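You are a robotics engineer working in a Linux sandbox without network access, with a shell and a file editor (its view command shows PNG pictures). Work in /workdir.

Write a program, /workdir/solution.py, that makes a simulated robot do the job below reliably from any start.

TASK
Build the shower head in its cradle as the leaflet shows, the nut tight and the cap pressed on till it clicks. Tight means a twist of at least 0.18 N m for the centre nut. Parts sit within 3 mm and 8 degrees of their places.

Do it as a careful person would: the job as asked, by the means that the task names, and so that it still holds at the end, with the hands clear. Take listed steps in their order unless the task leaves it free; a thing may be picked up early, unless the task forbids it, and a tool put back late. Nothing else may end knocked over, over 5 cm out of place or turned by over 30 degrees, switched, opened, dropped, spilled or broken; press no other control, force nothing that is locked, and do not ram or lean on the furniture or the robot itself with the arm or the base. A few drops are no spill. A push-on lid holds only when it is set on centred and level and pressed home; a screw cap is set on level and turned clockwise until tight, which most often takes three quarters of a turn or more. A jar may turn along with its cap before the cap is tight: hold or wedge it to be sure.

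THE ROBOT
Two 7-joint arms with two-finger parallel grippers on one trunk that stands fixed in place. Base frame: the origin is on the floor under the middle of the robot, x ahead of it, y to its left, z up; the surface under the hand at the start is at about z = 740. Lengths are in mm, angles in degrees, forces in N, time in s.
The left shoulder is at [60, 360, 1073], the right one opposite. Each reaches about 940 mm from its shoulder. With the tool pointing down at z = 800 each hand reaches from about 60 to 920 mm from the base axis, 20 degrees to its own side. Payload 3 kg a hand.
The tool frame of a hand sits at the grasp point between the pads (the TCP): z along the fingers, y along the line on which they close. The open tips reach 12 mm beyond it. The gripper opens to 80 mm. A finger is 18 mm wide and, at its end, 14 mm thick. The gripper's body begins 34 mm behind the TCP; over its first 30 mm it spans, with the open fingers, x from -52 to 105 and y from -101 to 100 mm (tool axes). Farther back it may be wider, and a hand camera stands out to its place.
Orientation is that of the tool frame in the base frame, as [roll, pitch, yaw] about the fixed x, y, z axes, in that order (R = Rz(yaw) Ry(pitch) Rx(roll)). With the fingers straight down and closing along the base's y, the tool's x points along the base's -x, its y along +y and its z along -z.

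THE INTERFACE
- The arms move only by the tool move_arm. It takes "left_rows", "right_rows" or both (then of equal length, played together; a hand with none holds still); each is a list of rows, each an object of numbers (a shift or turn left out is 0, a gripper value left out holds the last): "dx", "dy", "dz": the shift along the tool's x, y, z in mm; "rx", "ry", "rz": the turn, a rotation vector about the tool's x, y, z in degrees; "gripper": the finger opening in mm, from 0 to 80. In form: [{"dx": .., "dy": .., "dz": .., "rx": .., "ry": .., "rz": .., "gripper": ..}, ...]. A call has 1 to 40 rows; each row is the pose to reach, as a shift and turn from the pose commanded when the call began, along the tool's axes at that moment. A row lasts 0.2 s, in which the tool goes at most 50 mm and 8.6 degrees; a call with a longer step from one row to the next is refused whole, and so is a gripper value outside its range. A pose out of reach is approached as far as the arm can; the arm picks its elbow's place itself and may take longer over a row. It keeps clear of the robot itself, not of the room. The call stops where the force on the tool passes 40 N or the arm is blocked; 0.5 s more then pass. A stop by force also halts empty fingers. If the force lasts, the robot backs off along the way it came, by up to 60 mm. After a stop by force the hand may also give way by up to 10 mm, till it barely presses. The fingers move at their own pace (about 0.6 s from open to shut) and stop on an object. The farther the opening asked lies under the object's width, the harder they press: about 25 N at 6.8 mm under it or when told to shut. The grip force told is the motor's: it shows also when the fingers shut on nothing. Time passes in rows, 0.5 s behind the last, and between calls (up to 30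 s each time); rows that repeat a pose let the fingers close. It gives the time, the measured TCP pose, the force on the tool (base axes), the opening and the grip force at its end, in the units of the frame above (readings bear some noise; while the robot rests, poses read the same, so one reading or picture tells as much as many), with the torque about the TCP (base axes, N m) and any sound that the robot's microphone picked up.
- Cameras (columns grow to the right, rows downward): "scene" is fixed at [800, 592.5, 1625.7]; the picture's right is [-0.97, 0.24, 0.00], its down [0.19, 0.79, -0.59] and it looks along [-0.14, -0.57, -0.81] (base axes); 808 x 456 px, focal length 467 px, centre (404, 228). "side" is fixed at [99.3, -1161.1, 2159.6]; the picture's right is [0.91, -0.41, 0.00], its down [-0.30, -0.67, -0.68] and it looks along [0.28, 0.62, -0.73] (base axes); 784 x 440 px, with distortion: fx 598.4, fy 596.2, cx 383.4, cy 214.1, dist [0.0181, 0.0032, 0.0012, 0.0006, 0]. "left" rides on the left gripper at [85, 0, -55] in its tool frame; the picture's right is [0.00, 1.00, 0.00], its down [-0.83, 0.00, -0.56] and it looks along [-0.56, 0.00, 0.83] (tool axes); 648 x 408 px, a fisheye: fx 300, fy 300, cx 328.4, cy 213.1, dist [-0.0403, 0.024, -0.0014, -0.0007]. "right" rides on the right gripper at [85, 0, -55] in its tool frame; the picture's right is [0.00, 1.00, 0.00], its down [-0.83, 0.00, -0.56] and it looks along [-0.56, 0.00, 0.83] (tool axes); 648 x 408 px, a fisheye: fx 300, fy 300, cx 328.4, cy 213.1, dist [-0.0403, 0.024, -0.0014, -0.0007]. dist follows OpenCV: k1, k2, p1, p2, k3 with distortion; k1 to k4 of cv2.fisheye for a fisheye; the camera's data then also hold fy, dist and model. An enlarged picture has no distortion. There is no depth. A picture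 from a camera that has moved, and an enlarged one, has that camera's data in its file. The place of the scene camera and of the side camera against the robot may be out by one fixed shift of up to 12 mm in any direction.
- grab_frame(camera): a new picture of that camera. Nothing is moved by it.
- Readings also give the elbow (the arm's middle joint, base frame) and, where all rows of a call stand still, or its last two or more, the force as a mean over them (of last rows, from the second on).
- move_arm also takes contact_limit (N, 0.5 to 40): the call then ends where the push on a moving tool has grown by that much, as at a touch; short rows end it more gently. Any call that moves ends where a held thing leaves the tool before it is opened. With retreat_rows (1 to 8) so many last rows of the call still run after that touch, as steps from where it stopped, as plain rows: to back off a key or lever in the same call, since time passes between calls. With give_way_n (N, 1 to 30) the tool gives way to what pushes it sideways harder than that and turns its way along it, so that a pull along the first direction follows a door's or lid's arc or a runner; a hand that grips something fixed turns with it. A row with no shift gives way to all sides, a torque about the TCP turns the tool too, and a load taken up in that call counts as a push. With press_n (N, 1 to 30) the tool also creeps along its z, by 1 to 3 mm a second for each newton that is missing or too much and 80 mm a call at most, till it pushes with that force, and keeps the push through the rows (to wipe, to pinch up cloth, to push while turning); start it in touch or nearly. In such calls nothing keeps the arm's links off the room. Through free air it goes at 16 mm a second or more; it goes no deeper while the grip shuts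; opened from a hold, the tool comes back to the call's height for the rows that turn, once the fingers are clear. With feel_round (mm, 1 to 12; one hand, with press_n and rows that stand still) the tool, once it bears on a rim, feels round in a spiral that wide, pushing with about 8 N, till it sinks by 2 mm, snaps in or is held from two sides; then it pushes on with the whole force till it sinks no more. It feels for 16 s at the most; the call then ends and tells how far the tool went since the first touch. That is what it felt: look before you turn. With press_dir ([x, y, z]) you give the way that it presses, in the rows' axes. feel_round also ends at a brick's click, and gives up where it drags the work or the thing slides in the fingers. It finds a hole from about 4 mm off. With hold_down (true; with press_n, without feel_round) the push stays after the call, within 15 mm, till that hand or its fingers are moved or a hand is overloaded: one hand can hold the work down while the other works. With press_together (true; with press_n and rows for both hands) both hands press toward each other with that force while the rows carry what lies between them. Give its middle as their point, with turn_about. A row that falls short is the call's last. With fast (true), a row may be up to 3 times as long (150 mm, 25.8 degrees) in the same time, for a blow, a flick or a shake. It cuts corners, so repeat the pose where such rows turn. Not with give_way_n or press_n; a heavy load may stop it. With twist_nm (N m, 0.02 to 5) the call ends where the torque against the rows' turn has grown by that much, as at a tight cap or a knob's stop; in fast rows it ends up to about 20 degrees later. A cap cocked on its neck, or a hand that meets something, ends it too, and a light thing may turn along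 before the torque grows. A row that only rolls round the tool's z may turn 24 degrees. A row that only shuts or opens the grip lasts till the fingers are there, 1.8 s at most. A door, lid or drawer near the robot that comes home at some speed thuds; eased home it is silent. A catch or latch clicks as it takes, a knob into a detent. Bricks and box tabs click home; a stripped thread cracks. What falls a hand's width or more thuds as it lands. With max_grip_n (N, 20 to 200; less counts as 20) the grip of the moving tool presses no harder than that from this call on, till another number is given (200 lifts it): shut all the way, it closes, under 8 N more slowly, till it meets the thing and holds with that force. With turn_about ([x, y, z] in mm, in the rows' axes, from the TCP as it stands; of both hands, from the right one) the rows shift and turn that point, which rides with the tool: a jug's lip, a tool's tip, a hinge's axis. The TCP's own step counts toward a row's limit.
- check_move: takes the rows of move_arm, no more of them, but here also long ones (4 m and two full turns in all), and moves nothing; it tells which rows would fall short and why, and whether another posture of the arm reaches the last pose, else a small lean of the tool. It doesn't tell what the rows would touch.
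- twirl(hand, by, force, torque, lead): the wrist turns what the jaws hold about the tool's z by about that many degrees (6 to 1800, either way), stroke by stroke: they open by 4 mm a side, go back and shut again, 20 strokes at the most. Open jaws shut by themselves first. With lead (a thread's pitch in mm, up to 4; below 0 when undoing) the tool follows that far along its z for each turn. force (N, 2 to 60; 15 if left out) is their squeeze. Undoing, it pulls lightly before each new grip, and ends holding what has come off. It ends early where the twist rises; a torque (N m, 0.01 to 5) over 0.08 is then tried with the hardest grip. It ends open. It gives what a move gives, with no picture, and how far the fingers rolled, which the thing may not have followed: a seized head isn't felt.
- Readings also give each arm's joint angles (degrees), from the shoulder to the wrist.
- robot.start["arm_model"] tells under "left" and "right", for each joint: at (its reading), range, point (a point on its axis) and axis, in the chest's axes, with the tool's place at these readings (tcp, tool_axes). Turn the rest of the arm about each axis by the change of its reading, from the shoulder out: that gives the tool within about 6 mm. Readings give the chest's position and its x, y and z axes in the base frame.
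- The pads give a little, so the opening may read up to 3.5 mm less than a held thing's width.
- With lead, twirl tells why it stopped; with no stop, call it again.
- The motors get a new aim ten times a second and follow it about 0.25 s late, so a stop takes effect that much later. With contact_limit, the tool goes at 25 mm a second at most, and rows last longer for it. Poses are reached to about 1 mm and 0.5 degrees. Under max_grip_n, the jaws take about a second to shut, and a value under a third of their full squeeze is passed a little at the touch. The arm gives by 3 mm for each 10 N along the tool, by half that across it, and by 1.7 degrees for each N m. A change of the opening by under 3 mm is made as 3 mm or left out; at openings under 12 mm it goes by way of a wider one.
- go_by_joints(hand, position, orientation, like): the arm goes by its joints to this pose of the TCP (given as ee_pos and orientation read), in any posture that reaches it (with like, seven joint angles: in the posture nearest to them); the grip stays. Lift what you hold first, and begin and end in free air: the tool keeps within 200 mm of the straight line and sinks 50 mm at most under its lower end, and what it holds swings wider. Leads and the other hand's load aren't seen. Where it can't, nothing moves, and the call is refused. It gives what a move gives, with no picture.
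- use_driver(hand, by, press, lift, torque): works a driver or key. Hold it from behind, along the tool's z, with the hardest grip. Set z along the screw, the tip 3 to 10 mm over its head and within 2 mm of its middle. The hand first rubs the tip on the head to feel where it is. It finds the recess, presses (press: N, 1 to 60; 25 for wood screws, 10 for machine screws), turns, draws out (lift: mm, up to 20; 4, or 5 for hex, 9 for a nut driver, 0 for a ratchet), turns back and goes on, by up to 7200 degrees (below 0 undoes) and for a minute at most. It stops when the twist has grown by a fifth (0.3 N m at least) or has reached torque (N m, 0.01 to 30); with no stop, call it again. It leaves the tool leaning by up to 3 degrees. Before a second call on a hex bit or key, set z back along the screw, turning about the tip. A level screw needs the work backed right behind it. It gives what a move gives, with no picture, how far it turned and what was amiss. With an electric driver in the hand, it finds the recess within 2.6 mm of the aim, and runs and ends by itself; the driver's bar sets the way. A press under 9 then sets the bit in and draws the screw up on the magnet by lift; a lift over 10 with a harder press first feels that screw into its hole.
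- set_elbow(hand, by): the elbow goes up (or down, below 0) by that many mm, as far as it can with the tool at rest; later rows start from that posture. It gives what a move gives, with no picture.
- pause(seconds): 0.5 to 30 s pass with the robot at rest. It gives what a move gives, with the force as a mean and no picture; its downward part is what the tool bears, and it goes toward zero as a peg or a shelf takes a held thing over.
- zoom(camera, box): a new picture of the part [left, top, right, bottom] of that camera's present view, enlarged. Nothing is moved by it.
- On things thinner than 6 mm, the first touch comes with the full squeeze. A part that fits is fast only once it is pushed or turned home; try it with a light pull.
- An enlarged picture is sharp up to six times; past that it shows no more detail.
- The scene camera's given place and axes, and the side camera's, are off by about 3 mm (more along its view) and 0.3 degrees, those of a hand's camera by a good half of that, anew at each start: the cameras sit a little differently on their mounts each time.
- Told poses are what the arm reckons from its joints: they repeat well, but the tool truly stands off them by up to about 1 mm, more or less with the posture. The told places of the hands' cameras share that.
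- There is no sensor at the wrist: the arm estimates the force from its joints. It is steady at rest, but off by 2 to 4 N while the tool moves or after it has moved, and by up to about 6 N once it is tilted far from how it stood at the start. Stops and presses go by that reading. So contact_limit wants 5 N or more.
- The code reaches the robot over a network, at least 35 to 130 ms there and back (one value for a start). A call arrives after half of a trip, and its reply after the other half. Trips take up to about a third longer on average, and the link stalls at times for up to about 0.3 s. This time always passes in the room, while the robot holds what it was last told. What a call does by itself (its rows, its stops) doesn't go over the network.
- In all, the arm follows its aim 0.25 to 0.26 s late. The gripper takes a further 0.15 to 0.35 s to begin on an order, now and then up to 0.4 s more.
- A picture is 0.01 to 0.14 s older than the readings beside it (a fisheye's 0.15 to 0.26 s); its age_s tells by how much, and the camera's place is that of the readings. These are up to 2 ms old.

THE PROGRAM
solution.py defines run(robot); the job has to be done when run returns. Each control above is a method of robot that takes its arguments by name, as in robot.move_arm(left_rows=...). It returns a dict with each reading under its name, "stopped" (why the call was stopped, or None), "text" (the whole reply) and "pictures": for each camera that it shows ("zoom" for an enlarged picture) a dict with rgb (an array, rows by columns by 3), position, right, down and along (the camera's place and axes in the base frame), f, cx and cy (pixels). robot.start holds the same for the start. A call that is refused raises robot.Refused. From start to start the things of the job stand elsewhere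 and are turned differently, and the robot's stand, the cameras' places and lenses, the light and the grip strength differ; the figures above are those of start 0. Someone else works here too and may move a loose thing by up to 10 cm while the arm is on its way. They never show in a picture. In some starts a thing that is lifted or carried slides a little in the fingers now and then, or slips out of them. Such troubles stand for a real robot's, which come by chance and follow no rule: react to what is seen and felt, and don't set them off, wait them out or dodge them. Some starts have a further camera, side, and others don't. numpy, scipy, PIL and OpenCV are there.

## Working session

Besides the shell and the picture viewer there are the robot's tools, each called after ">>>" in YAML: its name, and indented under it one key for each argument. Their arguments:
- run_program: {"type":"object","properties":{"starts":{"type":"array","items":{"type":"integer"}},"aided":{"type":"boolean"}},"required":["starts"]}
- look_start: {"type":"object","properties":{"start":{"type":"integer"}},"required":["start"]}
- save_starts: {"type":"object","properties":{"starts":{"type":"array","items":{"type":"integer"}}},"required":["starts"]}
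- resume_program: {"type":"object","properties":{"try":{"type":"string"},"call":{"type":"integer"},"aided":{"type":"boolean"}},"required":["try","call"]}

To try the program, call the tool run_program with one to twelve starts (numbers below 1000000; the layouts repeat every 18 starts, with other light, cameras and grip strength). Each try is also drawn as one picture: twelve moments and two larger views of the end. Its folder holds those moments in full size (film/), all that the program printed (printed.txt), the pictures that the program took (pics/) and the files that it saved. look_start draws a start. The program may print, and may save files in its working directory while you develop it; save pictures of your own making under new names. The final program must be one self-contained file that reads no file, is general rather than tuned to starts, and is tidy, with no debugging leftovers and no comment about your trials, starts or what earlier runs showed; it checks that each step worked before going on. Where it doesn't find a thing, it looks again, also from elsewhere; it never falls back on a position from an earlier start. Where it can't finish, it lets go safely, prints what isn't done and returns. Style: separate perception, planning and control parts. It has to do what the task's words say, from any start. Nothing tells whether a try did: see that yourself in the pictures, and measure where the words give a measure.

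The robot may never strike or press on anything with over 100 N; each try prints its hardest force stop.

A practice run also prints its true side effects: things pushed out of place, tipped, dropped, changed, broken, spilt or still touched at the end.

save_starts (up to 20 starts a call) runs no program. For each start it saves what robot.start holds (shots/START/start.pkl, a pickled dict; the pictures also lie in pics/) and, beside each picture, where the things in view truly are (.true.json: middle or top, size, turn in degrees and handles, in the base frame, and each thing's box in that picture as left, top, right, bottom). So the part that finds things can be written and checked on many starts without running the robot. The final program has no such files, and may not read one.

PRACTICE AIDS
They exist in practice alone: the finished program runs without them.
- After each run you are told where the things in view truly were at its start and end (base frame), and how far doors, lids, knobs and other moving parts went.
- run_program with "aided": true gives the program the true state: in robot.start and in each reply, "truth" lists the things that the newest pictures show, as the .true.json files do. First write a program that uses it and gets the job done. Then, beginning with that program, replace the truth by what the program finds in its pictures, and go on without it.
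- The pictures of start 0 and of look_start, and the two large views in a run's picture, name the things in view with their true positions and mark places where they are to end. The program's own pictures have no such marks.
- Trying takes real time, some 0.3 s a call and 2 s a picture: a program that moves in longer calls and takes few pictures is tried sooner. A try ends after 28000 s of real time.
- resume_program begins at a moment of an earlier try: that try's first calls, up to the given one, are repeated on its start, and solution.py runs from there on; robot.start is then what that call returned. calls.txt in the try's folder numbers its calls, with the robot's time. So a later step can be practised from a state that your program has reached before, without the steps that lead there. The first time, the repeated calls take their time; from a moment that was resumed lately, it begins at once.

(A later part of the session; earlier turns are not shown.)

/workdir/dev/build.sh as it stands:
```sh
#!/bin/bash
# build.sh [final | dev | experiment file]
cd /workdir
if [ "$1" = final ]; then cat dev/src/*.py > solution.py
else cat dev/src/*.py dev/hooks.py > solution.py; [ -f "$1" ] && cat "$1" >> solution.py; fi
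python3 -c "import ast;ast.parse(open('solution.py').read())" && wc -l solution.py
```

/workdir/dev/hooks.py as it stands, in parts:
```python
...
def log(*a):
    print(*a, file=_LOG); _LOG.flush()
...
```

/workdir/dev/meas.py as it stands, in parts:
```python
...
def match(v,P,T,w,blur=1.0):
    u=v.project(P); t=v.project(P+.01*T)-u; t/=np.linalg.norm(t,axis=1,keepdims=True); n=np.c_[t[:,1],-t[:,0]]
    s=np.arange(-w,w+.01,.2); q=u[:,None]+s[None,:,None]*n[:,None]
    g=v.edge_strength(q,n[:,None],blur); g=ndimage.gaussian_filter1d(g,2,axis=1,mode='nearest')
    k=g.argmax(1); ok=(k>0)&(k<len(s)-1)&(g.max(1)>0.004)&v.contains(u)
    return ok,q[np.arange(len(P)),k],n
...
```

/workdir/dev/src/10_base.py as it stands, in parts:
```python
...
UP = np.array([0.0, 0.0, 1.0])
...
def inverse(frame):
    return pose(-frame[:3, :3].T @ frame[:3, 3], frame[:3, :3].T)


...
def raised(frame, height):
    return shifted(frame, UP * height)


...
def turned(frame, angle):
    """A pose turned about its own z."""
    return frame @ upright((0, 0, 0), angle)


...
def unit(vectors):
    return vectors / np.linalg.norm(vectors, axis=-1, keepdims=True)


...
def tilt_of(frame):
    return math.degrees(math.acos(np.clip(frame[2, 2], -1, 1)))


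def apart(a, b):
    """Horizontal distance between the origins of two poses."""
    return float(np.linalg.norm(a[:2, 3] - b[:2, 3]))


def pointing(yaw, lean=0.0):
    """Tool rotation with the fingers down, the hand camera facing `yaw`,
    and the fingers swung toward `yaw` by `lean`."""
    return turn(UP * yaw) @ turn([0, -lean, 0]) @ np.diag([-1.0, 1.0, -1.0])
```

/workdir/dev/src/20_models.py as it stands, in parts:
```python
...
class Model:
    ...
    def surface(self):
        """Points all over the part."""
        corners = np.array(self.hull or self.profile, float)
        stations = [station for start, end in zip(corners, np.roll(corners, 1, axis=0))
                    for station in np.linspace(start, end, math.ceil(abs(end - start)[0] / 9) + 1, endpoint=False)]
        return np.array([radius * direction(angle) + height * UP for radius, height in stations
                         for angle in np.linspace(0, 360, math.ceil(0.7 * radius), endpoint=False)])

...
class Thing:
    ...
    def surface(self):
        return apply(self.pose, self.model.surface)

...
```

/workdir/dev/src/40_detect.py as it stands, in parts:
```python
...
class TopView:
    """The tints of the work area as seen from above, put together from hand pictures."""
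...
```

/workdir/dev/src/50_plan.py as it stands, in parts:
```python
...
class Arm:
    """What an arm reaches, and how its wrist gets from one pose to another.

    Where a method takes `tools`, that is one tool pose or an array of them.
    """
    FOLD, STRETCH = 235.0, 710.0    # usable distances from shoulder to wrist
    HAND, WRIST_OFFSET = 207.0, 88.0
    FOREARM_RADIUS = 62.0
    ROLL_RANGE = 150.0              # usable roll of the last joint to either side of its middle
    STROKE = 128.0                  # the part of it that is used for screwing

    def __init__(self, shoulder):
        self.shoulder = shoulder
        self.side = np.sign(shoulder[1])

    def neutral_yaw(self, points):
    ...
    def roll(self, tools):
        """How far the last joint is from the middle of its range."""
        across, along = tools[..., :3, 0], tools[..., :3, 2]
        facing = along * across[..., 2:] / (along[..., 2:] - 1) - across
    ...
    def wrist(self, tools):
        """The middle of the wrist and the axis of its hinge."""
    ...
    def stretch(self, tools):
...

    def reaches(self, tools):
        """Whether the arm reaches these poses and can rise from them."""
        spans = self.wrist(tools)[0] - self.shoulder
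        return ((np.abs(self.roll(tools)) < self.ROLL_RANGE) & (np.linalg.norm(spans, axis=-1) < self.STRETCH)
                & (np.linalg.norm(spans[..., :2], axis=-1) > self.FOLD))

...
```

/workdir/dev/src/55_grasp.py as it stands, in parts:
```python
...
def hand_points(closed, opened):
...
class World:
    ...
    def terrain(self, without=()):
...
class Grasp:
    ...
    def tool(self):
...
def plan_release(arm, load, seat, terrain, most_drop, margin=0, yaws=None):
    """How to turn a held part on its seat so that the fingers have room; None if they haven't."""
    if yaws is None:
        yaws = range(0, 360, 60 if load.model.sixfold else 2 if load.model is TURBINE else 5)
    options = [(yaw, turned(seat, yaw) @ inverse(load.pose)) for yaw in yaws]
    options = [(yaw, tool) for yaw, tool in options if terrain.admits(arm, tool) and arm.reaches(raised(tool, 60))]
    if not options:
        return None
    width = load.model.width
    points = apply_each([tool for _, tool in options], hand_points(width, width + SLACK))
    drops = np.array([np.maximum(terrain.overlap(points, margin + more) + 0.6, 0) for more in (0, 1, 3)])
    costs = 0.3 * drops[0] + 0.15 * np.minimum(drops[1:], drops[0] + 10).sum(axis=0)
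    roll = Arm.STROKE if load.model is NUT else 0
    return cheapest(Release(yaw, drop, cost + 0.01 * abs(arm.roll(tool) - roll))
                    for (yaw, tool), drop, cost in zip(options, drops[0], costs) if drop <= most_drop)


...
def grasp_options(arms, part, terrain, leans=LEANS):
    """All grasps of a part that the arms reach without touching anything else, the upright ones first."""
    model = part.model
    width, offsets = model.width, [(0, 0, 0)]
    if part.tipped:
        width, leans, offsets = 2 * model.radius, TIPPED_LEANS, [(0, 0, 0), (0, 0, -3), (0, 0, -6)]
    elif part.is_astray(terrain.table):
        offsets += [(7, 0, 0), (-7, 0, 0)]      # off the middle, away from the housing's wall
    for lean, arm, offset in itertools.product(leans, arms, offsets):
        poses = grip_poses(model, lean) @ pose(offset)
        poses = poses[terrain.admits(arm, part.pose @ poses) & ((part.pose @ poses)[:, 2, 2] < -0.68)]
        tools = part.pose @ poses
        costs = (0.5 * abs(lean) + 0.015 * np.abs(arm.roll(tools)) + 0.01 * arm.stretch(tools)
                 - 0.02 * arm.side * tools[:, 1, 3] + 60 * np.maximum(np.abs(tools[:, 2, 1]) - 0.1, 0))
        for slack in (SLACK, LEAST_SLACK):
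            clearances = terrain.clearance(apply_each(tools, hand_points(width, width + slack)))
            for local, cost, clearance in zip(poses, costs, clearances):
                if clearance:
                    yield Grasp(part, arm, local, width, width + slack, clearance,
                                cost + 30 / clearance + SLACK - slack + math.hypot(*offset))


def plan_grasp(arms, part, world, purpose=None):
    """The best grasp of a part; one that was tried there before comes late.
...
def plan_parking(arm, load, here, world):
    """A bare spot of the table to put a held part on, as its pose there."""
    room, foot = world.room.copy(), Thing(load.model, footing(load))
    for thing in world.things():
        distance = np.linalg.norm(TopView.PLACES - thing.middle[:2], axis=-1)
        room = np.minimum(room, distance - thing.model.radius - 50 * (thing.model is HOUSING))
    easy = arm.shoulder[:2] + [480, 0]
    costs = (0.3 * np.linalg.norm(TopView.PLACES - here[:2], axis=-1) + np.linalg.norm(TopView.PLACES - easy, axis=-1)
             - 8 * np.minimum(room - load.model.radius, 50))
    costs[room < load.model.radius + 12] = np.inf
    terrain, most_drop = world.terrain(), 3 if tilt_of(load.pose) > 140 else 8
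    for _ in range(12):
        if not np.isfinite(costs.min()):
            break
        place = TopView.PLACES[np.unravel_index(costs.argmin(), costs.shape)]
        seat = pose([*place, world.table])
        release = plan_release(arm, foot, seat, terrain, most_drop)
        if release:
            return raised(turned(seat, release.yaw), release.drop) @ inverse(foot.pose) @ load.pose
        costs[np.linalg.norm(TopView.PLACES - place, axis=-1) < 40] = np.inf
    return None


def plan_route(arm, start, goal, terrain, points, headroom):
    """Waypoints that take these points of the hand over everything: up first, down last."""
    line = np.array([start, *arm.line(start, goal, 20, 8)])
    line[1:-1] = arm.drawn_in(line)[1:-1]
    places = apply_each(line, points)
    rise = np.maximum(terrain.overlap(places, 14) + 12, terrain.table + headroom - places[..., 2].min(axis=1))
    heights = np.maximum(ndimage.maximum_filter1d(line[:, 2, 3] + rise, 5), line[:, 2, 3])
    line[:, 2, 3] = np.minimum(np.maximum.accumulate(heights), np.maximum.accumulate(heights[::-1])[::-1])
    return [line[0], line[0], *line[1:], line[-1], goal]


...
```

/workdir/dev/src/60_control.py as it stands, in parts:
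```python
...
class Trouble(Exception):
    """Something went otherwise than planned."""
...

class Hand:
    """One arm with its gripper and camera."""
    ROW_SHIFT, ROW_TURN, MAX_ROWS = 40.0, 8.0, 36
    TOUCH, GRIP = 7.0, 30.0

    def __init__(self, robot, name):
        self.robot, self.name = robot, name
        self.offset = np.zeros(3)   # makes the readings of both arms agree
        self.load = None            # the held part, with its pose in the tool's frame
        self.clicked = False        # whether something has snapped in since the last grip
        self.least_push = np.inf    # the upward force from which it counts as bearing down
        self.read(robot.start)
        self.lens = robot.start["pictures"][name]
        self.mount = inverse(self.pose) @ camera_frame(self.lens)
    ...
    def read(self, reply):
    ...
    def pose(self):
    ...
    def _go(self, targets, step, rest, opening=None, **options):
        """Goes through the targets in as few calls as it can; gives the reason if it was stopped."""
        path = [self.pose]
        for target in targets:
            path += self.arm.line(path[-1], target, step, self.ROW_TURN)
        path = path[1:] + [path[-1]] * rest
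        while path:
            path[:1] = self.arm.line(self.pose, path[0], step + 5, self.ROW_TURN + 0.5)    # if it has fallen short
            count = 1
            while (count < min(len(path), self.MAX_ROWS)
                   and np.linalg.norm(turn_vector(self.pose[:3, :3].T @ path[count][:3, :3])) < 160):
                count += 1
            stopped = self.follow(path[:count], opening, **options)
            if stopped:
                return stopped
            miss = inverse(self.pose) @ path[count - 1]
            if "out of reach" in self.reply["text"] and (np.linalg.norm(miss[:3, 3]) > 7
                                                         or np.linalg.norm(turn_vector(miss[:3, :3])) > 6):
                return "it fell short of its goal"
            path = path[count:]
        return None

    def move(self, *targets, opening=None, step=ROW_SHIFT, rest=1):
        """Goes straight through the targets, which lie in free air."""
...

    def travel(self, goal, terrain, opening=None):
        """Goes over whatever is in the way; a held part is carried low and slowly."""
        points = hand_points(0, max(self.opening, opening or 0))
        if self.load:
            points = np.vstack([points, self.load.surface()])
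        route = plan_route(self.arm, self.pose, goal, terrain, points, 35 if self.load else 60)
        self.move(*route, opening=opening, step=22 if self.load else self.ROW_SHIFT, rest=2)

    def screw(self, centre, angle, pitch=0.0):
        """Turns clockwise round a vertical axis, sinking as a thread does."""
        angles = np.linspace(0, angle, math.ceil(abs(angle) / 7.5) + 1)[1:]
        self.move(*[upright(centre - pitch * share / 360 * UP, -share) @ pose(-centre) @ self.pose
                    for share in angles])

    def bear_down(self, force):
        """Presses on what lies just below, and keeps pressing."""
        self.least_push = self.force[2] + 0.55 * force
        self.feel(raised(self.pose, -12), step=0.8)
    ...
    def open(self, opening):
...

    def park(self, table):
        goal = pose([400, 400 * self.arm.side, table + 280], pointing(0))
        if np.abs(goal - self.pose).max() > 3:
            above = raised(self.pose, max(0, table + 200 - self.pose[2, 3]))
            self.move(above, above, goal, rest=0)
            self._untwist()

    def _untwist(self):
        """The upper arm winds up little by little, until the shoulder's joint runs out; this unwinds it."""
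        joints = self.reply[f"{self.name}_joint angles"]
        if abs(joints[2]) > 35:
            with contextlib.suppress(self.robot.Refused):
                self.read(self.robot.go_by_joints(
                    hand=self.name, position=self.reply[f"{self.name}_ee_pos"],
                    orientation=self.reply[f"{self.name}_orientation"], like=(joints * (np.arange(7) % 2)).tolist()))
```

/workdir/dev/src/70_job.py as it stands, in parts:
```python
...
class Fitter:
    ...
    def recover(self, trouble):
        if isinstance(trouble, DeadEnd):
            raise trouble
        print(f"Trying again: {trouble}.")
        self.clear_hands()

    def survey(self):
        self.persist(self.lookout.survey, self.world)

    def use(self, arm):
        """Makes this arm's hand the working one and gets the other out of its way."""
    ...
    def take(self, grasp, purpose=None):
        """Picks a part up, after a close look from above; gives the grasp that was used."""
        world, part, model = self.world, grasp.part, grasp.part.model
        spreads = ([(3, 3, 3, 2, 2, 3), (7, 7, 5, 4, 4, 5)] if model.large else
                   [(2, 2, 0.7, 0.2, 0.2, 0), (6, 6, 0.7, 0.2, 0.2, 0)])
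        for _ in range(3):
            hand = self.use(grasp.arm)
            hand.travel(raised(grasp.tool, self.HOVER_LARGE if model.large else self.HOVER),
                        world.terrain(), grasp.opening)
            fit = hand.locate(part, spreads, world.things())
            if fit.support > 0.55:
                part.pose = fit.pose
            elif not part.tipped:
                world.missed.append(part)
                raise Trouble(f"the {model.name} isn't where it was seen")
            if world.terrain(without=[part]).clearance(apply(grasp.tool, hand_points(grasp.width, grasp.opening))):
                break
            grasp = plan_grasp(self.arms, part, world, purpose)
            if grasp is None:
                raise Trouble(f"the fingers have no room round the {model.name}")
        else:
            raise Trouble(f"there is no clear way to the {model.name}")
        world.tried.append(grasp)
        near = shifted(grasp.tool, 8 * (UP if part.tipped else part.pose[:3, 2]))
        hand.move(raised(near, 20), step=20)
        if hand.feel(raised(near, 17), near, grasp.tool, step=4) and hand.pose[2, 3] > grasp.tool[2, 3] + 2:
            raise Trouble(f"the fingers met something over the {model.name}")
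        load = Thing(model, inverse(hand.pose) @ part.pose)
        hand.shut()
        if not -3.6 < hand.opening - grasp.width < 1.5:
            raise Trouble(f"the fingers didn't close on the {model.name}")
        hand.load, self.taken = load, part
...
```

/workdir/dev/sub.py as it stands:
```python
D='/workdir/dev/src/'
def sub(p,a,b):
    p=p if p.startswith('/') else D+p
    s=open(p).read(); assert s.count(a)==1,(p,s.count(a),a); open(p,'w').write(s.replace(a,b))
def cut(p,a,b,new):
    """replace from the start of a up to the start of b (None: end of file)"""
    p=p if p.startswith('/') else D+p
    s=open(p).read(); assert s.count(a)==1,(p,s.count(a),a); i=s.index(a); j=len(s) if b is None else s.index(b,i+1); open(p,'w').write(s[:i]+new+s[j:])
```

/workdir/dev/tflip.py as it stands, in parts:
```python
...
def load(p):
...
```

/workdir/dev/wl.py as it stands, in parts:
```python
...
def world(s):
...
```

```bash
cd /workdir; cat > dev/tbend.py <<'E'
import sys,glob,re,os,collections
for f in sorted(glob.glob('dev/src/[1-5]*.py')): exec(open(f).read())
np.set_printoptions(precision=1,suppress=True,linewidth=170)
def parts(arm,tool):
    span=arm.wrist(tool)[0]-arm.shoulder; d=np.linalg.norm(span); u=span/d
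    beta=math.acos(np.clip((392.8**2+d*d-326.6**2)/(2*392.8*d),-1,1))+math.radians(12.1)
    side=unit(np.cross(u,UP)); down=np.cross(u,side)
    n=math.cos(beta)*down-math.sin(beta)*u
    z=tool[:3,2]
    return math.degrees(math.asin(z@n)), math.degrees(math.asin(z@side)), d
ARMS={'L':Arm(np.array([60,360,1073.])),'R':Arm(np.array([60,-360,1073.]))}
rows=[]
for L in sorted(glob.glob('runs/0[2-5]*/log.txt')):
    ctx=''
    for l in open(L):
        if l.startswith('>>'): ctx=' '.join(l.split()[1:3])[:22]
        m=re.match(r'#(\d+) t=\S+ ([LR]) .*?-> \[(.*?)\] \[(.*?)\] .* J\[(.*?)\](.*)',l)
        if m and m.group(5):
            p=np.array(m.group(3).split(','),float); o=np.array(m.group(4).split(','),float); J=np.array(m.group(5).split(','),float)
            T=pose(p,Rotation.from_euler('xyz',o,degrees=True).as_matrix())
            s,t,d=parts(ARMS[m.group(2)],T)
            rows.append((L.split('/')[1],int(m.group(1)),ctx,s,t,d,180-tilt_of(T),J,p,'reach' in m.group(6)))
S=np.array([r[3] for r in rows]); J=np.array([r[7] for r in rows]); print(len(rows))
for lo,hi in ((-90,-20),(-20,-10),(-10,0),(0,5),(5,10),(10,15),(15,20),(20,25),(25,30),(30,40),(40,90)):
    k=(S>=lo)&(S<hi)
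    if k.any(): print(lo,hi,k.sum(),'q6',np.percentile(J[k,5],[0,10,50,90,100]),'|q5|',np.percentile(abs(J[k,4]),[50,90,100]),'OOR',sum(r[-1] for r,x in zip(rows,k) if x),collections.Counter(r[2].split()[0] if r[2] else '' for r,x in zip(rows,k) if x).most_common(5))
seen=set()
for r in sorted(rows,key=lambda r:r[3]):
    key=(r[0],r[2])
    if r[3]<20 and key not in seen and not r[0].startswith('058'):
        seen.add(key); print(r[0],r[1],r[2],'s %.0f t %.0f d %.0f lean %.0f'%r[3:7],r[7].astype(int),r[8].round().astype(int),r[9])
E
python3 dev/tbend.py | cut -c1-230 | head -70
```

```text
22830
-90 -20 149 q6 [-33. -33.  13.  52.  67.] |q5| [108.  140.2 164. ] OOR 11 [('nut_gap', 57), ('take', 51), ('short_stroke', 17), ('measure_load', 12), ('put_aside', 11)]
-20 -10 208 q6 [-22.  -15.3  12.   57.3  70. ] |q5| [ 99.5 112.  118. ] OOR 0 [('take', 108), ('nut_gap', 65), ('short_stroke', 19), ('measure_load', 6), ('let_go', 5)]
-10 0 173 q6 [-18.   -3.8   3.   45.6  69. ] |q5| [ 35.   92.8 114. ] OOR 0 [('take', 83), ('measure_load', 37), ('nut_gap', 26), ('short_stroke', 19), ('let_go', 3)]
0 5 179 q6 [ 0.  2.  4. 13. 65.] |q5| [29. 61. 96.] OOR 0 [('take', 110), ('measure_load', 44), ('put_aside', 16), ('short_stroke', 9)]
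5 10 204 q6 [ 5.  6. 10. 15. 47.] |q5| [22. 47. 88.] OOR 4 [('take', 157), ('measure_load', 28), ('put_aside', 9), ('lower_onto', 4), ('short_stroke', 3)]
10 15 471 q6 [-33.  11.  15.  20.  46.] |q5| [ 24.  49. 137.] OOR 8 [('take', 371), ('measure_load', 65), ('put_aside', 12), ('let_go', 9), ('lower_onto', 8)]
15 20 728 q6 [-33.  16.  19.  26.  38.] |q5| [ 23.  47. 148.] OOR 19 [('take', 591), ('measure_load', 50), ('hunt', 33), ('put_aside', 25), ('let_go', 20)]
20 25 667 q6 [-33.  21.  24.  30.  56.] |q5| [ 19.  43. 154.] OOR 3 [('take', 590), ('measure_load', 25), ('hunt', 16), ('lower_onto', 12), ('sweep', 8)]
25 30 538 q6 [25. 26. 30. 36. 80.] |q5| [16. 40. 75.] OOR 0 [('take', 413), ('lower_onto', 46), ('measure_load', 35), ('sweep', 12), ('put_aside', 11)]
30 40 1246 q6 [30. 33. 39. 46. 88.] |q5| [19. 43. 78.] OOR 0 [('take', 688), ('lower_onto', 333), ('hunt', 77), ('measure_load', 40), ('insert', 30)]
40 90 18267 q6 [ 40.  47.  57.  77. 112.] |q5| [15. 34. 65.] OOR 21 [('survey', 3861), ('lower_onto', 3307), ('short_stroke', 3143), ('take', 1438), ('find_world', 1198)]
030_start211 545 take grasp(rain s -39 t 12 d 291 lean 30 [ -12   23   13  142  149   14 -170] [470 348 761] False
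030_start211 176 take grasp(seal@[601.1 s -34 t 6 d 380 lean 44 [  3  30  28 144   1 -33 -33] [540  58 863] True
030_start211 191 take grasp(seal@[601.3 s -31 t 18 d 444 lean 45 [  -3   45   11  126  -39  -33 -165] [630 159 790] False
030_start211 179 let_go [call s -29 t 7 d 371 lean 44 [  0  23  30 146   0 -28 -30] [540  58 899] False
027_start114 81 measure_load [call s -28 t 4 d 259 lean 17 [ 13  26  -9 166   3 -28  11] [ 419 -362  756] False
029_start215 1253 take grasp(trim s -27 t 1 d 317 lean 29 [-39  31  47 152  41 -32 -42] [532 362 817] False
030_start213 1002 take grasp(spray s -26 t -9 d 414 lean 37 [-14  39  32 137   9 -25 -45] [ 609 -180  807] False
029_start211 178 take grasp(seal@[607.5 s -25 t 24 d 457 lean 45 [ -46   70   52  110 -122    4 -118] [642 161 790] False
034_start302 443 nut_gap [call s -25 t -33 d 506 lean 58 [ 154  -71 -121  118   -8  -13  -69] [625  30 839] False
027_start116 428 nut_gap [call s -25 t -34 d 507 lean 59 [  34   37   -4  108  115   38 -142] [626  30 840] False
029_start210 903 take grasp(trim s -24 t 10 d 310 lean 29 [  -6   18    8  137  132    5 -142] [522 385 819] False
034_start302 523 short_stroke centre s -24 t -33 d 505 lean 58 [ 155  -70 -121  118   -8  -13  -68] [624  31 843] False
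027_start116 508 short_stroke centre s -24 t -33 d 506 lean 58 [  34   37   -4  109  114   38 -140] [624  29 841] False
027_start110 439 nut_gap [call s -24 t -37 d 484 lean 59 [  55   39  -32  115  120   54 -138] [625 -20 840] False
034_start301 436 nut_gap [call s -24 t -37 d 484 lean 59 [  32   34   -6  114  113   43 -144] [625 -20 839] False
023_start13 557 nut_gap [call s -24 t -37 d 485 lean 59 [  53   38  -30  115  119   53 -138] [627 -20 840] False
034_start308 436 nut_gap [call s -23 t -37 d 483 lean 58 [  50   37  -27  115  118   52 -138] [625 -21 840] False
034_start301 486 short_stroke centre s -23 t -37 d 483 lean 58 [  32   34   -6  114  113   42 -143] [624 -20 842] False
027_start114 78 put_aside [call s -23 t 4 d 244 lean 17 [ 14  18 -10 168   4 -23  10] [ 419 -360  785] False
023_start13 627 short_stroke centre s -23 t -37 d 483 lean 58 [  53   37  -30  115  118   52 -137] [625 -21 843] False
027_start110 509 short_stroke centre s -23 t -37 d 482 lean 58 [  55   38  -32  116  119   53 -137] [624 -20 844] False
034_start308 517 short_stroke centre s -23 t -37 d 481 lean 58 [  51   36  -27  115  117   51 -138] [624 -22 844] False
027_start115 398 nut_gap [call s -22 t -41 d 467 lean 59 [  21   32   -1  118  109   44 -146] [627 -71 840] False
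034_start307 520 nut_gap [call s -21 t -41 d 466 lean 59 [  24   32   -4  118  109   44 -145] [626 -70 840] False
027_start113 386 nut_gap [call s -21 t -41 d 467 lean 59 [  18   32    2  117  108   42 -146] [626 -71 840] False
027_start111 453 nut_gap [call s -21 t -41 d 465 lean 59 [ 138  -70 -111  124   34   -7 -115] [625 -71 840] False
027_start109 628 nut_gap [call s -21 t -41 d 465 lean 59 [ 137  -71 -116  127    3   -8  -87] [625 -71 840] False
037_start313 420 nut_gap [call s -21 t -41 d 465 lean 58 [ 137  -71 -118  126   -8   -8  -77] [625 -71 840] False
037_start311 560 nut_gap [call s -21 t -42 d 466 lean 59 [  64   44  -48  120  122   67 -135] [626 -74 840] False
027_start115 478 short_stroke centre s -21 t -41 d 464 lean 58 [  22   31   -1  118  108   43 -145] [625 -71 842] False
023_start7 393 nut_gap [call s -21 t -41 d 466 lean 59 [   5   33   17  117  104   36 -148] [625 -70 839] False
034_start306 441 nut_gap [call s -21 t -41 d 467 lean 58 [ 138  -71 -118  126   -7   -8  -78] [627 -71 839] False
027_start108 386 nut_gap [call s -21 t -41 d 467 lean 58 [  35   33  -16  118  112   50 -143] [626 -70 840] False
034_start307 600 short_stroke centre s -21 t -41 d 465 lean 58 [  24   31   -4  118  108   44 -144] [625 -70 843] False
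027_start111 533 short_stroke centre s -21 t -41 d 464 lean 58 [ 138  -69 -111  124   34   -7 -114] [625 -71 843] False
027_start113 466 short_stroke centre s -21 t -41 d 464 lean 58 [  18   31    2  118  107   42 -145] [624 -71 842] False
037_start309 447 nut_gap [call s -21 t -41 d 466 lean 58 [  32   32  -12  118  110   47 -143] [625 -70 840] False
037_start311 620 short_stroke centre s -21 t -41 d 463 lean 58 [  65   43  -48  121  121   66 -135] [624 -73 844] False
027_start109 698 short_stroke centre s -20 t -41 d 463 lean 58 [ 137  -70 -115  127    3   -8  -86] [624 -72 845] False
037_start313 530 short_stroke centre s -20 t -41 d 463 lean 58 [ 137  -70 -117  127   -7   -8  -76] [625 -72 845] False
034_start304 154 take grasp(seal@[580.5 s -20 t -16 d 360 lean 27 [   1   30  -18  131 -116    7  -30] [527 473 758] False
034_start306 531 short_stroke centre s -20 t -41 d 465 lean 58 [ 137  -70 -117  127   -6   -8  -77] [626 -72 844] False
023_start7 483 short_stroke centre s -20 t -41 d 464 lean 58 [   5   32   17  117  103   36 -147] [624 -70 843] False
027_start108 476 short_stroke centre s -20 t -41 d 464 lean 58 [  36   32  -16  119  111   49 -142] [624 -71 843] False
037_start309 528 short_stroke centre s -20 t -41 d 466 lean 58 [  32   32  -12  118  110   48 -143] [625 -70 841] False
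034_start303 620 nut_gap [call s -19 t 35 d 549 lean 59 [  51   46  -28  100  118   50 -130] [676 -30 840] False
029_start214 194 take grasp(seal@[583.6 s -19 t -17 d 364 lean 27 [ -11   29   -6  132 -111   12  -38] [531 471 756] False
034_start303 700 short_stroke centre s -19 t 35 d 548 lean 58 [  52   46  -28  101  117   49 -130] [675 -29 842] False
030_start210 755 measure_load [call s -19 t -8 d 353 lean 22 [-20  30  13 148 -13 -18 -16] [ 538 -360  766] False
048_start627064 116 take grasp(seal@[587.8 s -19 t -17 d 366 lean 27 [ -25   29    8  133 -109   18  -44] [534 470 757] False
057_start627064 438 nut_gap [call s -18 t 39 d 529 lean 59 [  41   42  -20  105  112   49 -135] [676  20 840] False
030_start213 597 take grasp(mist s -18 t -12 d 357 lean 23 [-36  34  31 148   5 -17 -58] [ 537 -365  762] False
057_start627064 426 surround centre s -17 t 39 d 527 lean 58 [  35   40  -13  105  109   45 -135] [674  21 841] False
027_start114 431 nut_gap [call s -14 t -49 d 444 lean 59 [  46   36  -40  124  110   67 -143] [ 626 -171  840] False
029_start215 628 take grasp(rain s -14 t -18 d 411 lean 28 [-41  42  36 138   2 -12 -61] [ 599 -353  764] False
037_start312 438 nut_gap [call s -14 t -49 d 443 lean 59 [  48   37  -41  124  111   68 -142] [ 624 -170  840] False
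037_start310 443 nut_gap [call s -13 t -49 d 444 lean 59 [   2   29    7  123   97   46 -148] [ 626 -170  840] False
027_start112 421 nut_gap [call s -13 t -50 d 444 lean 59 [  28   31  -20  123  104   58 -145] [ 625 -170  840] FalseTraceback (most recent call last):
  File "/workdir/dev/tbend.py", line 31, in <module>
    seen.add(key); print(r[0],r[1],r[2],'s %.0f t %.0f d %.0f lean %.0f'%r[3:7],r[7].astype(int),r[8].round().astype(int),r[9])
                   ~~~~~^^^^^^^^^^^^^^^^^^^^^^^^^^^^^^^^^^^^^^^^^^^^^^^^^^^^^^^^^^^^^^^^^^^^^^^^^^^^^^^^^^^^^^^^^^^^^^^^^^^^^^^
BrokenPipeError: [Errno 32] Broken pipe
```

```bash
cd /workdir; grep -h "go_by_joints" runs/0[2-5]*/log.txt | grep -c -v REFUSED; grep "REFUSED" runs/0[2-5]*/log.txt | cut -c1-330 | head -20; grep -h "go_by_joints" runs/0[2-5]*/log.txt | grep -o "J\[.*" | shuf -n 8; grep -v "fit[0-9]" runs/058_start200/log.txt | grep -A12 "^#359" | cut -c1-250; sed -n '80,95p' runs/058_start204/calls.txt | cut -c1-200
```

```text
114
runs/029_start215/log.txt:#227 move_arm REFUSED row 1 steps farther than a row can; nothing moved
runs/029_start215/log.txt:#268 move_arm REFUSED row 1 steps farther than a row can; nothing moved
J[-4,-34,-2,159,-2,55,-5] 
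J[-2,-34,-4,159,-3,55,-5] 
J[3,-34,-10,159,-7,55,-1] 
J[4,-34,-10,158,-7,56,0] 
J[3,-35,-10,159,-7,55,-1] 
J[-3,-34,-4,159,-2,54,-5] 
J[-3,-34,-4,159,-3,54,-5] 
J[3,-34,-10,159,-7,54,-1] 
#359 t=696.8 R  n=5 g=  -> [400.0, -399.8, 1019.8] [180.0, 0.1, 179.9] F[0.0, 2.3, -2.0] T[-0.07, -0.07, 0.08] w=36.4 gf=0.1 J[-112,82,118,153,-62,95,44] 
#360 t=702.1 R go_by_joints n= g= {'position': [400.0, -399.8, 1019.8], 'orientation': [180.0, 0.1, 179.9], 'like': [-0.0, 82.1, 0.0, 152.7, -0.0, 94.9, 0.0]} -> [399.6, -399.9, 1019.8] [-179.9, 0.2, 180.0] F[-0.1, 0.4, -1.0] T[-0.08, 0.05, 0.02] w=3
=== FLIPPED centre nut
>> retrieve centre nut  [call 360]
>> find_stray centre nut  [call 360]
>> hunt centre nut [649.84  49.93 801.68] 82.0  [call 360]
#361 t=708.6 L  n=29 g=80.0  -> [644.8, 48.4, 911.4] [179.8, -9.7, -152.7] F[-0.9, 2.6, -0.4] T[-0.23, -0.05, -0.04] w=79.7 gf=0.0 J[20,33,8,94,4,58,52] 
#363 t=712.9 L  n=18 g=80.0  -> [646.5, 55.8, 913.0] [-179.9, -10.2, 117.2] F[-2.1, 1.7, -1.2] T[-0.24, -0.22, -0.11] w=79.7 gf=0.1 J[14,35,18,92,-17,64,-24] 
#365 t=717.3 L  n=18 g=80.0  -> [655.9, 53.3, 912.9] [-179.9, -10.2, 27.5] F[-1.0, 2.4, -1.4] T[-0.23, -0.19, -0.09] w=79.7 gf=0.0 J[2,33,30,102,-34,47,-102] 
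   HYP centre nut@[708.39  25.29 811.44] tilt 61.3 yaw 38.1 axis [ 0.79 -0.38  0.48] support 0.37
   HYP centre nut@[686.94 -13.95 816.19] tilt 111.4 yaw -112.6 axis [-0.46  0.81 -0.36] support 0.35
   HYP centre nut@[718.6   21.17 816.94] tilt 105.8 yaw 48.6 axis [-0.88  0.38 -0.27] support 0.23
   HYP centre nut@[681.74  -4.   812.3 ] tilt 65.8 yaw -106.2 axis [ 0.43 -0.8   0.41] support 0.47
80 139.8 s move_arm
81 140.6 s move_arm
82 143.0 s move_arm
83 144.8 s move_arm
84 146.7 s move_arm
85 147.5 s move_arm
86 148.7 s move_arm
87 150.0 s move_arm
88 150.7 s move_arm
89 151.9 s move_arm
90 153.2 s move_arm
91 154.0 s move_arm
92 155.2 s move_arm
93 156.4 s move_arm
94 157.2 s move_arm
95 158.4 s move_arm
```

```bash
cd /workdir; cat > /tmp/ed3.py <<'E'
from sub import *
sub('50_plan.py','''    HAND, WRIST_OFFSET = 207.0, 88.0
''','''    UPPER_ARM, FOREARM, HAND, WRIST_OFFSET = 326.6, 392.8, 207.0, 88.0
    ELBOW_SKEW = 12.1               # between the forearm's axis and the line from the wrist to the elbow
''')
sub('50_plan.py','''    def reaches(self, tools):''','''    def strain(self, tools):
        """A cost for poses with the wrist nearly straight or bent back, where it may flip over and lock."""
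        way, span = unit(self.wrist(tools)[0] - self.shoulder), self.stretch(tools)[..., None]
        cos = (self.FOREARM ** 2 + span ** 2 - self.UPPER_ARM ** 2) / (2 * self.FOREARM * span)
        dip = np.arccos(np.clip(cos, -1, 1)) + math.radians(self.ELBOW_SKEW)
        under = np.cos(dip) * np.cross(way, unit(np.cross(way, UP))) - np.sin(dip) * way
        bend = np.degrees(np.arcsin(np.clip(np.sum(under * tools[..., :3, 2], axis=-1), -1, 1)))
        return 0.01 * np.maximum(15 - bend, 0) ** 2

    def reaches(self, tools):''')
sub('55_grasp.py','cost + 0.01 * abs(arm.roll(tool) - roll))','cost + 0.01 * abs(arm.roll(tool) - roll) + arm.strain(tool))')
sub('55_grasp.py','''+ 0.01 * arm.stretch(tools)
''','''+ 0.01 * arm.stretch(tools) + arm.strain(tools)
''')
cut('55_grasp.py','    terrain, most_drop = world.terrain()','def plan_route','''    terrain, most_drop = world.terrain(), 3 if tilt_of(load.pose) > 140 else 8
    best, least = None, np.inf
    for rank in range(12):
        if rank >= least or not np.isfinite(costs.min()):
            break
        place = TopView.PLACES[np.unravel_index(costs.argmin(), costs.shape)]
        seat = pose([*place, world.table])
        release = plan_release(arm, foot, seat, terrain, most_drop)
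        if release and rank + release.cost / 2 < least:
            best = raised(turned(seat, release.yaw), release.drop) @ inverse(foot.pose) @ load.pose
            least = rank + release.cost / 2
        costs[np.linalg.norm(TopView.PLACES - place, axis=-1) < 40] = np.inf
    return best


''')
sub('60_control.py','''class Hand:''','''class Shortfall(Trouble):
    """The arm didn't get to a pose, at least not from the posture it was in."""


class Hand:''')
sub('60_control.py','''    TOUCH, GRIP = 7.0, 30.0
''','''    TOUCH, GRIP = 7.0, 30.0
    EASY_POSTURE = [0, -30, 0, 155, 0, 55, 0]
''')
sub('60_control.py','''                return "it fell short of its goal"''','''                raise Shortfall(f"the {self.name} hand fell short of its goal")''')
cut('60_control.py','    def travel(','    def screw(','''    def travel(self, goal, terrain, opening=None):
        """Goes over whatever is in the way; if a joint runs out, it starts anew from the parking place."""
        try:
            self._cross(goal, terrain, opening)
        except Shortfall:
            self.park(terrain.table)
            self._cross(goal, terrain, opening)

    def _cross(self, goal, terrain, opening):
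        """A held part is carried low and slowly."""
        points = hand_points(0, max(self.opening, opening or 0))
        if self.load:
            points = np.vstack([points, self.load.surface()])
        route = plan_route(self.arm, self.pose, goal, terrain, points, 35 if self.load else 60)
        self.move(*route, opening=opening, step=22 if self.load else self.ROW_SHIFT, rest=2)

''')
cut('60_control.py','    def park(',None,'''    def park(self, table):
        """Goes to the side; the arm winds up little by little as it works, and is unwound there."""
        goal = pose([400, 400 * self.arm.side, table + 280], pointing(0))
        if np.abs(goal - self.pose).max() < 3:
            return
        above = raised(self.pose, max(0, table + 200 - self.pose[2, 3]))
        try:
            self.move(above, above, goal, rest=0)
        except Shortfall:
            if self.pose[2, 3] < table + 170:
                raise
            self._unwind(goal)
        joints = self.reply[f"{self.name}_joint angles"]
        if abs(joints[2]) > 35 or abs(joints[4]) > 90:
            self._unwind(goal)

    def _unwind(self, goal):
        angles = Rotation.from_matrix(goal[:3, :3]).as_euler("xyz", degrees=True)
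        try:
            self.read(self.robot.go_by_joints(hand=self.name, position=(goal[:3, 3] - self.offset).tolist(),
                                              orientation=angles.tolist(), like=self.EASY_POSTURE))
        except self.robot.Refused as refusal:
            if apart(self.pose, goal) > 20:
                raise Trouble(f"the {self.name} arm can't be unwound: {refusal}") from refusal
''')
sub('70_job.py','''            hand = self.use(grasp.arm)
            hand.travel(raised(grasp.tool, self.HOVER''','''            hand = self.use(grasp.arm)
            world.tried.append(grasp)
            hand.travel(raised(grasp.tool, self.HOVER''')
sub('70_job.py','''                break
            grasp = plan_grasp(self.arms, part, world, purpose)
''','''                break
            world.tried.pop()
            grasp = plan_grasp(self.arms, part, world, purpose)
''')
sub('70_job.py','''        world.tried.append(grasp)
        near =''','''        near =''')
E
PYTHONPATH=dev python3 /tmp/ed3.py; grep -n "feel(" dev/src/*.py | cut -c1-170
```

```text
dev/src/60_control.py:149:    def feel(self, *targets, step=3.0, force=TOUCH):
dev/src/60_control.py:163:        return self.feel(aim @ inverse(self.load.pose), step=step)
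dev/src/60_control.py:190:        self.feel(raised(self.pose, -12), step=0.8)
dev/src/70_job.py:221:        if hand.feel(start, step=5) and hand.pose[2, 3] > start[2, 3] + 4:
dev/src/70_job.py:223:        hand.feel(shifted(start, way), step=4)
dev/src/70_job.py:276:        if hand.feel(raised(near, 17), near, grasp.tool, step=4) and hand.pose[2, 3] > grasp.tool[2, 3] + 2:
dev/src/70_job.py:367:        hand.feel(raised(spot, 0.3) @ inverse(hand.load.pose))
dev/src/70_job.py:443:        if hand.feel(grip, step=4) and hand.pose[2, 3] > grip[2, 3] + 2:
dev/src/70_job.py:534:            hand.feel(raised(top, -18), step=1.3, force=force)
```

```bash
cd /workdir; cat > /tmp/ed4.py <<'E'
from sub import *
sub('70_job.py','''        print(f"Trying again: {trouble}.")
''','''        print(f"Trying again: {trouble}.")
        if isinstance(trouble, Shortfall) and self.hand.load:
            with contextlib.suppress(Trouble):
                self.hand.park(self.world.table)
''')
E
PYTHONPATH=dev python3 /tmp/ed4.py
cat > dev/e15.py <<'E'
def experiment(robot):
    log(list(robot.start))
    s = _pk.load(open('/workdir/shots/0/start.pkl', 'rb'))
    for k in ('pictures', 'arm_model'):
        if k not in robot.start or k == 'pictures': robot.start[k] = s[k]
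    h = Hand(robot, 'right')
    h.park(740)
    h.move(pose([600, -300, 950], pointing(0)))
    h.park(740)
E
dev/build.sh dev/e15.py
```

```text
2374 solution.py
```

>>> resume_program:
  try: "058_start204"
  call: 93

```text
start 204: the program ran to its end; ended at 166 s after 4 calls; force stops 0; side effects: none; picture: runs/059_start204/film.png
truly, at the start (base frame, mm): white strainer middle [819.0, -71.0, 744.0], turned -149.0 degrees; flow limiter middle [774.0, -150.0, 744.0], turned -10.0 degrees; rubber seal middle [585.0, 95.0, 753.0], turned -90.0 degrees; pod carrier middle [765.0, 95.0, 757.0], turned -90.0 degrees; rain pod middle [476.0, -309.0, 750.0], turned 81.0 degrees; mist pod middle [545.0, -401.0, 750.0], turned 159.0 degrees; rain pod middle [636.0, -335.0, 750.0], turned 56.0 degrees; mist pod middle [560.0, -532.0, 750.0], turned -45.0 degrees; rain pod middle [603.0, -253.0, 750.0], turned -75.0 degrees; mist pod middle [552.0, -268.0, 750.0], turned 10.0 degrees; pulse turbine middle [932.0, -351.0, 745.0], turned -95.0 degrees; spray face middle [749.0, -472.0, 750.0], turned -92.0 degrees; centre nut middle [516.0, 267.0, 746.0], turned 46.0 degrees; trim cap middle [679.0, 249.0, 748.0], turned -114.0 degrees; shower housing middle [650.0, -100.0, 796.0], turned -90.0 degrees
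truly, at the end (base frame, mm): white strainer middle [446.0, -402.0, 744.0], turned -82.0 degrees; flow limiter middle [774.0, -150.0, 744.0], turned -10.0 degrees; rubber seal middle [585.0, 95.0, 753.0], turned -90.0 degrees; pod carrier middle [765.0, 95.0, 757.0], turned -90.0 degrees; rain pod middle [476.0, -309.0, 750.0], turned 81.0 degrees; mist pod middle [545.0, -401.0, 750.0], turned 159.0 degrees; rain pod middle [636.0, -335.0, 750.0], turned 56.0 degrees; mist pod middle [560.0, -532.0, 750.0], turned -45.0 degrees; rain pod middle [603.0, -253.0, 750.0], turned -75.0 degrees; mist pod middle [552.0, -268.0, 750.0], turned 10.0 degrees; pulse turbine middle [932.0, -351.0, 745.0], turned -95.0 degrees; spray face middle [749.0, -472.0, 750.0], turned -92.0 degrees; centre nut middle [516.0, 267.0, 746.0], turned 46.0 degrees; trim cap middle [679.0, 249.0, 748.0], turned -114.0 degrees
```

```bash
cd /workdir; cut -c1-400 runs/059_start204/log.txt; dev/build.sh dev/e14.py
```

```text
['stopped', 'text', 't', 'left_ee_pos', 'left_orientation', 'left_wrist_force', 'left_wrist_torque', 'left_gripper_width', 'left_grasp_force', 'left_joint angles', 'left_elbow', 'right_ee_pos', 'right_orientation', 'right_wrist_force', 'right_wrist_torque', 'right_gripper_width', 'right_grasp_force', 'right_joint angles', 'right_elbow', 'right hand out of reach, approached as far as the arm can', 
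#1 t=157.6 R  n=6 g=  -> [446.7, -374.5, 960.1] [-176.1, 17.1, -160.3] F[0.0, -0.3, -0.1] T[0.14, 0.0, 0.01] w=80.1 gf=0.1 J[-92,-13,78,138,-145,-33,120] right hand out of reach, approached as far as the arm can: row 3 (row 3: joint 6, 7 at its end (1 is at the shoulder); short by 20.0 mm and 6.0 degrees)
#2 t=161.7 R go_by_joints n= g= {'position': [400.0, -400.0, 1020.0], 'orientation': [180.0, 0.0, 180.0], 'like': [0, -30, 0, 155, 0, 55, 0]} -> [399.8, -399.8, 1020.1] [-179.8, -0.1, 179.8] F[-1.0, -1.2, -1.7] T[0.21, -0.15, -0.04] w=80.1 gf=0.1 J[-3,-34,-3,159,-2,55,-4] 
#3 t=163.7 R  n=7 g=  -> [599.6, -299.2, 950.0] [-179.9, 0.1, -179.7] F[-1.6, -0.7, -0.5] T[0.12, -0.2, -0.02] w=80.1 gf=0.1 J[3,8,4,127,-1,44,7] 
#4 t=165.8 R  n=8 g=  -> [399.9, -399.7, 1019.9] [179.6, 0.1, 179.9] F[0.1, -0.5, -0.6] T[0.22, 0.06, -0.11] w=80.1 gf=0.1 J[-3,-34,-4,159,-2,55,-5] 
2399 solution.py
```

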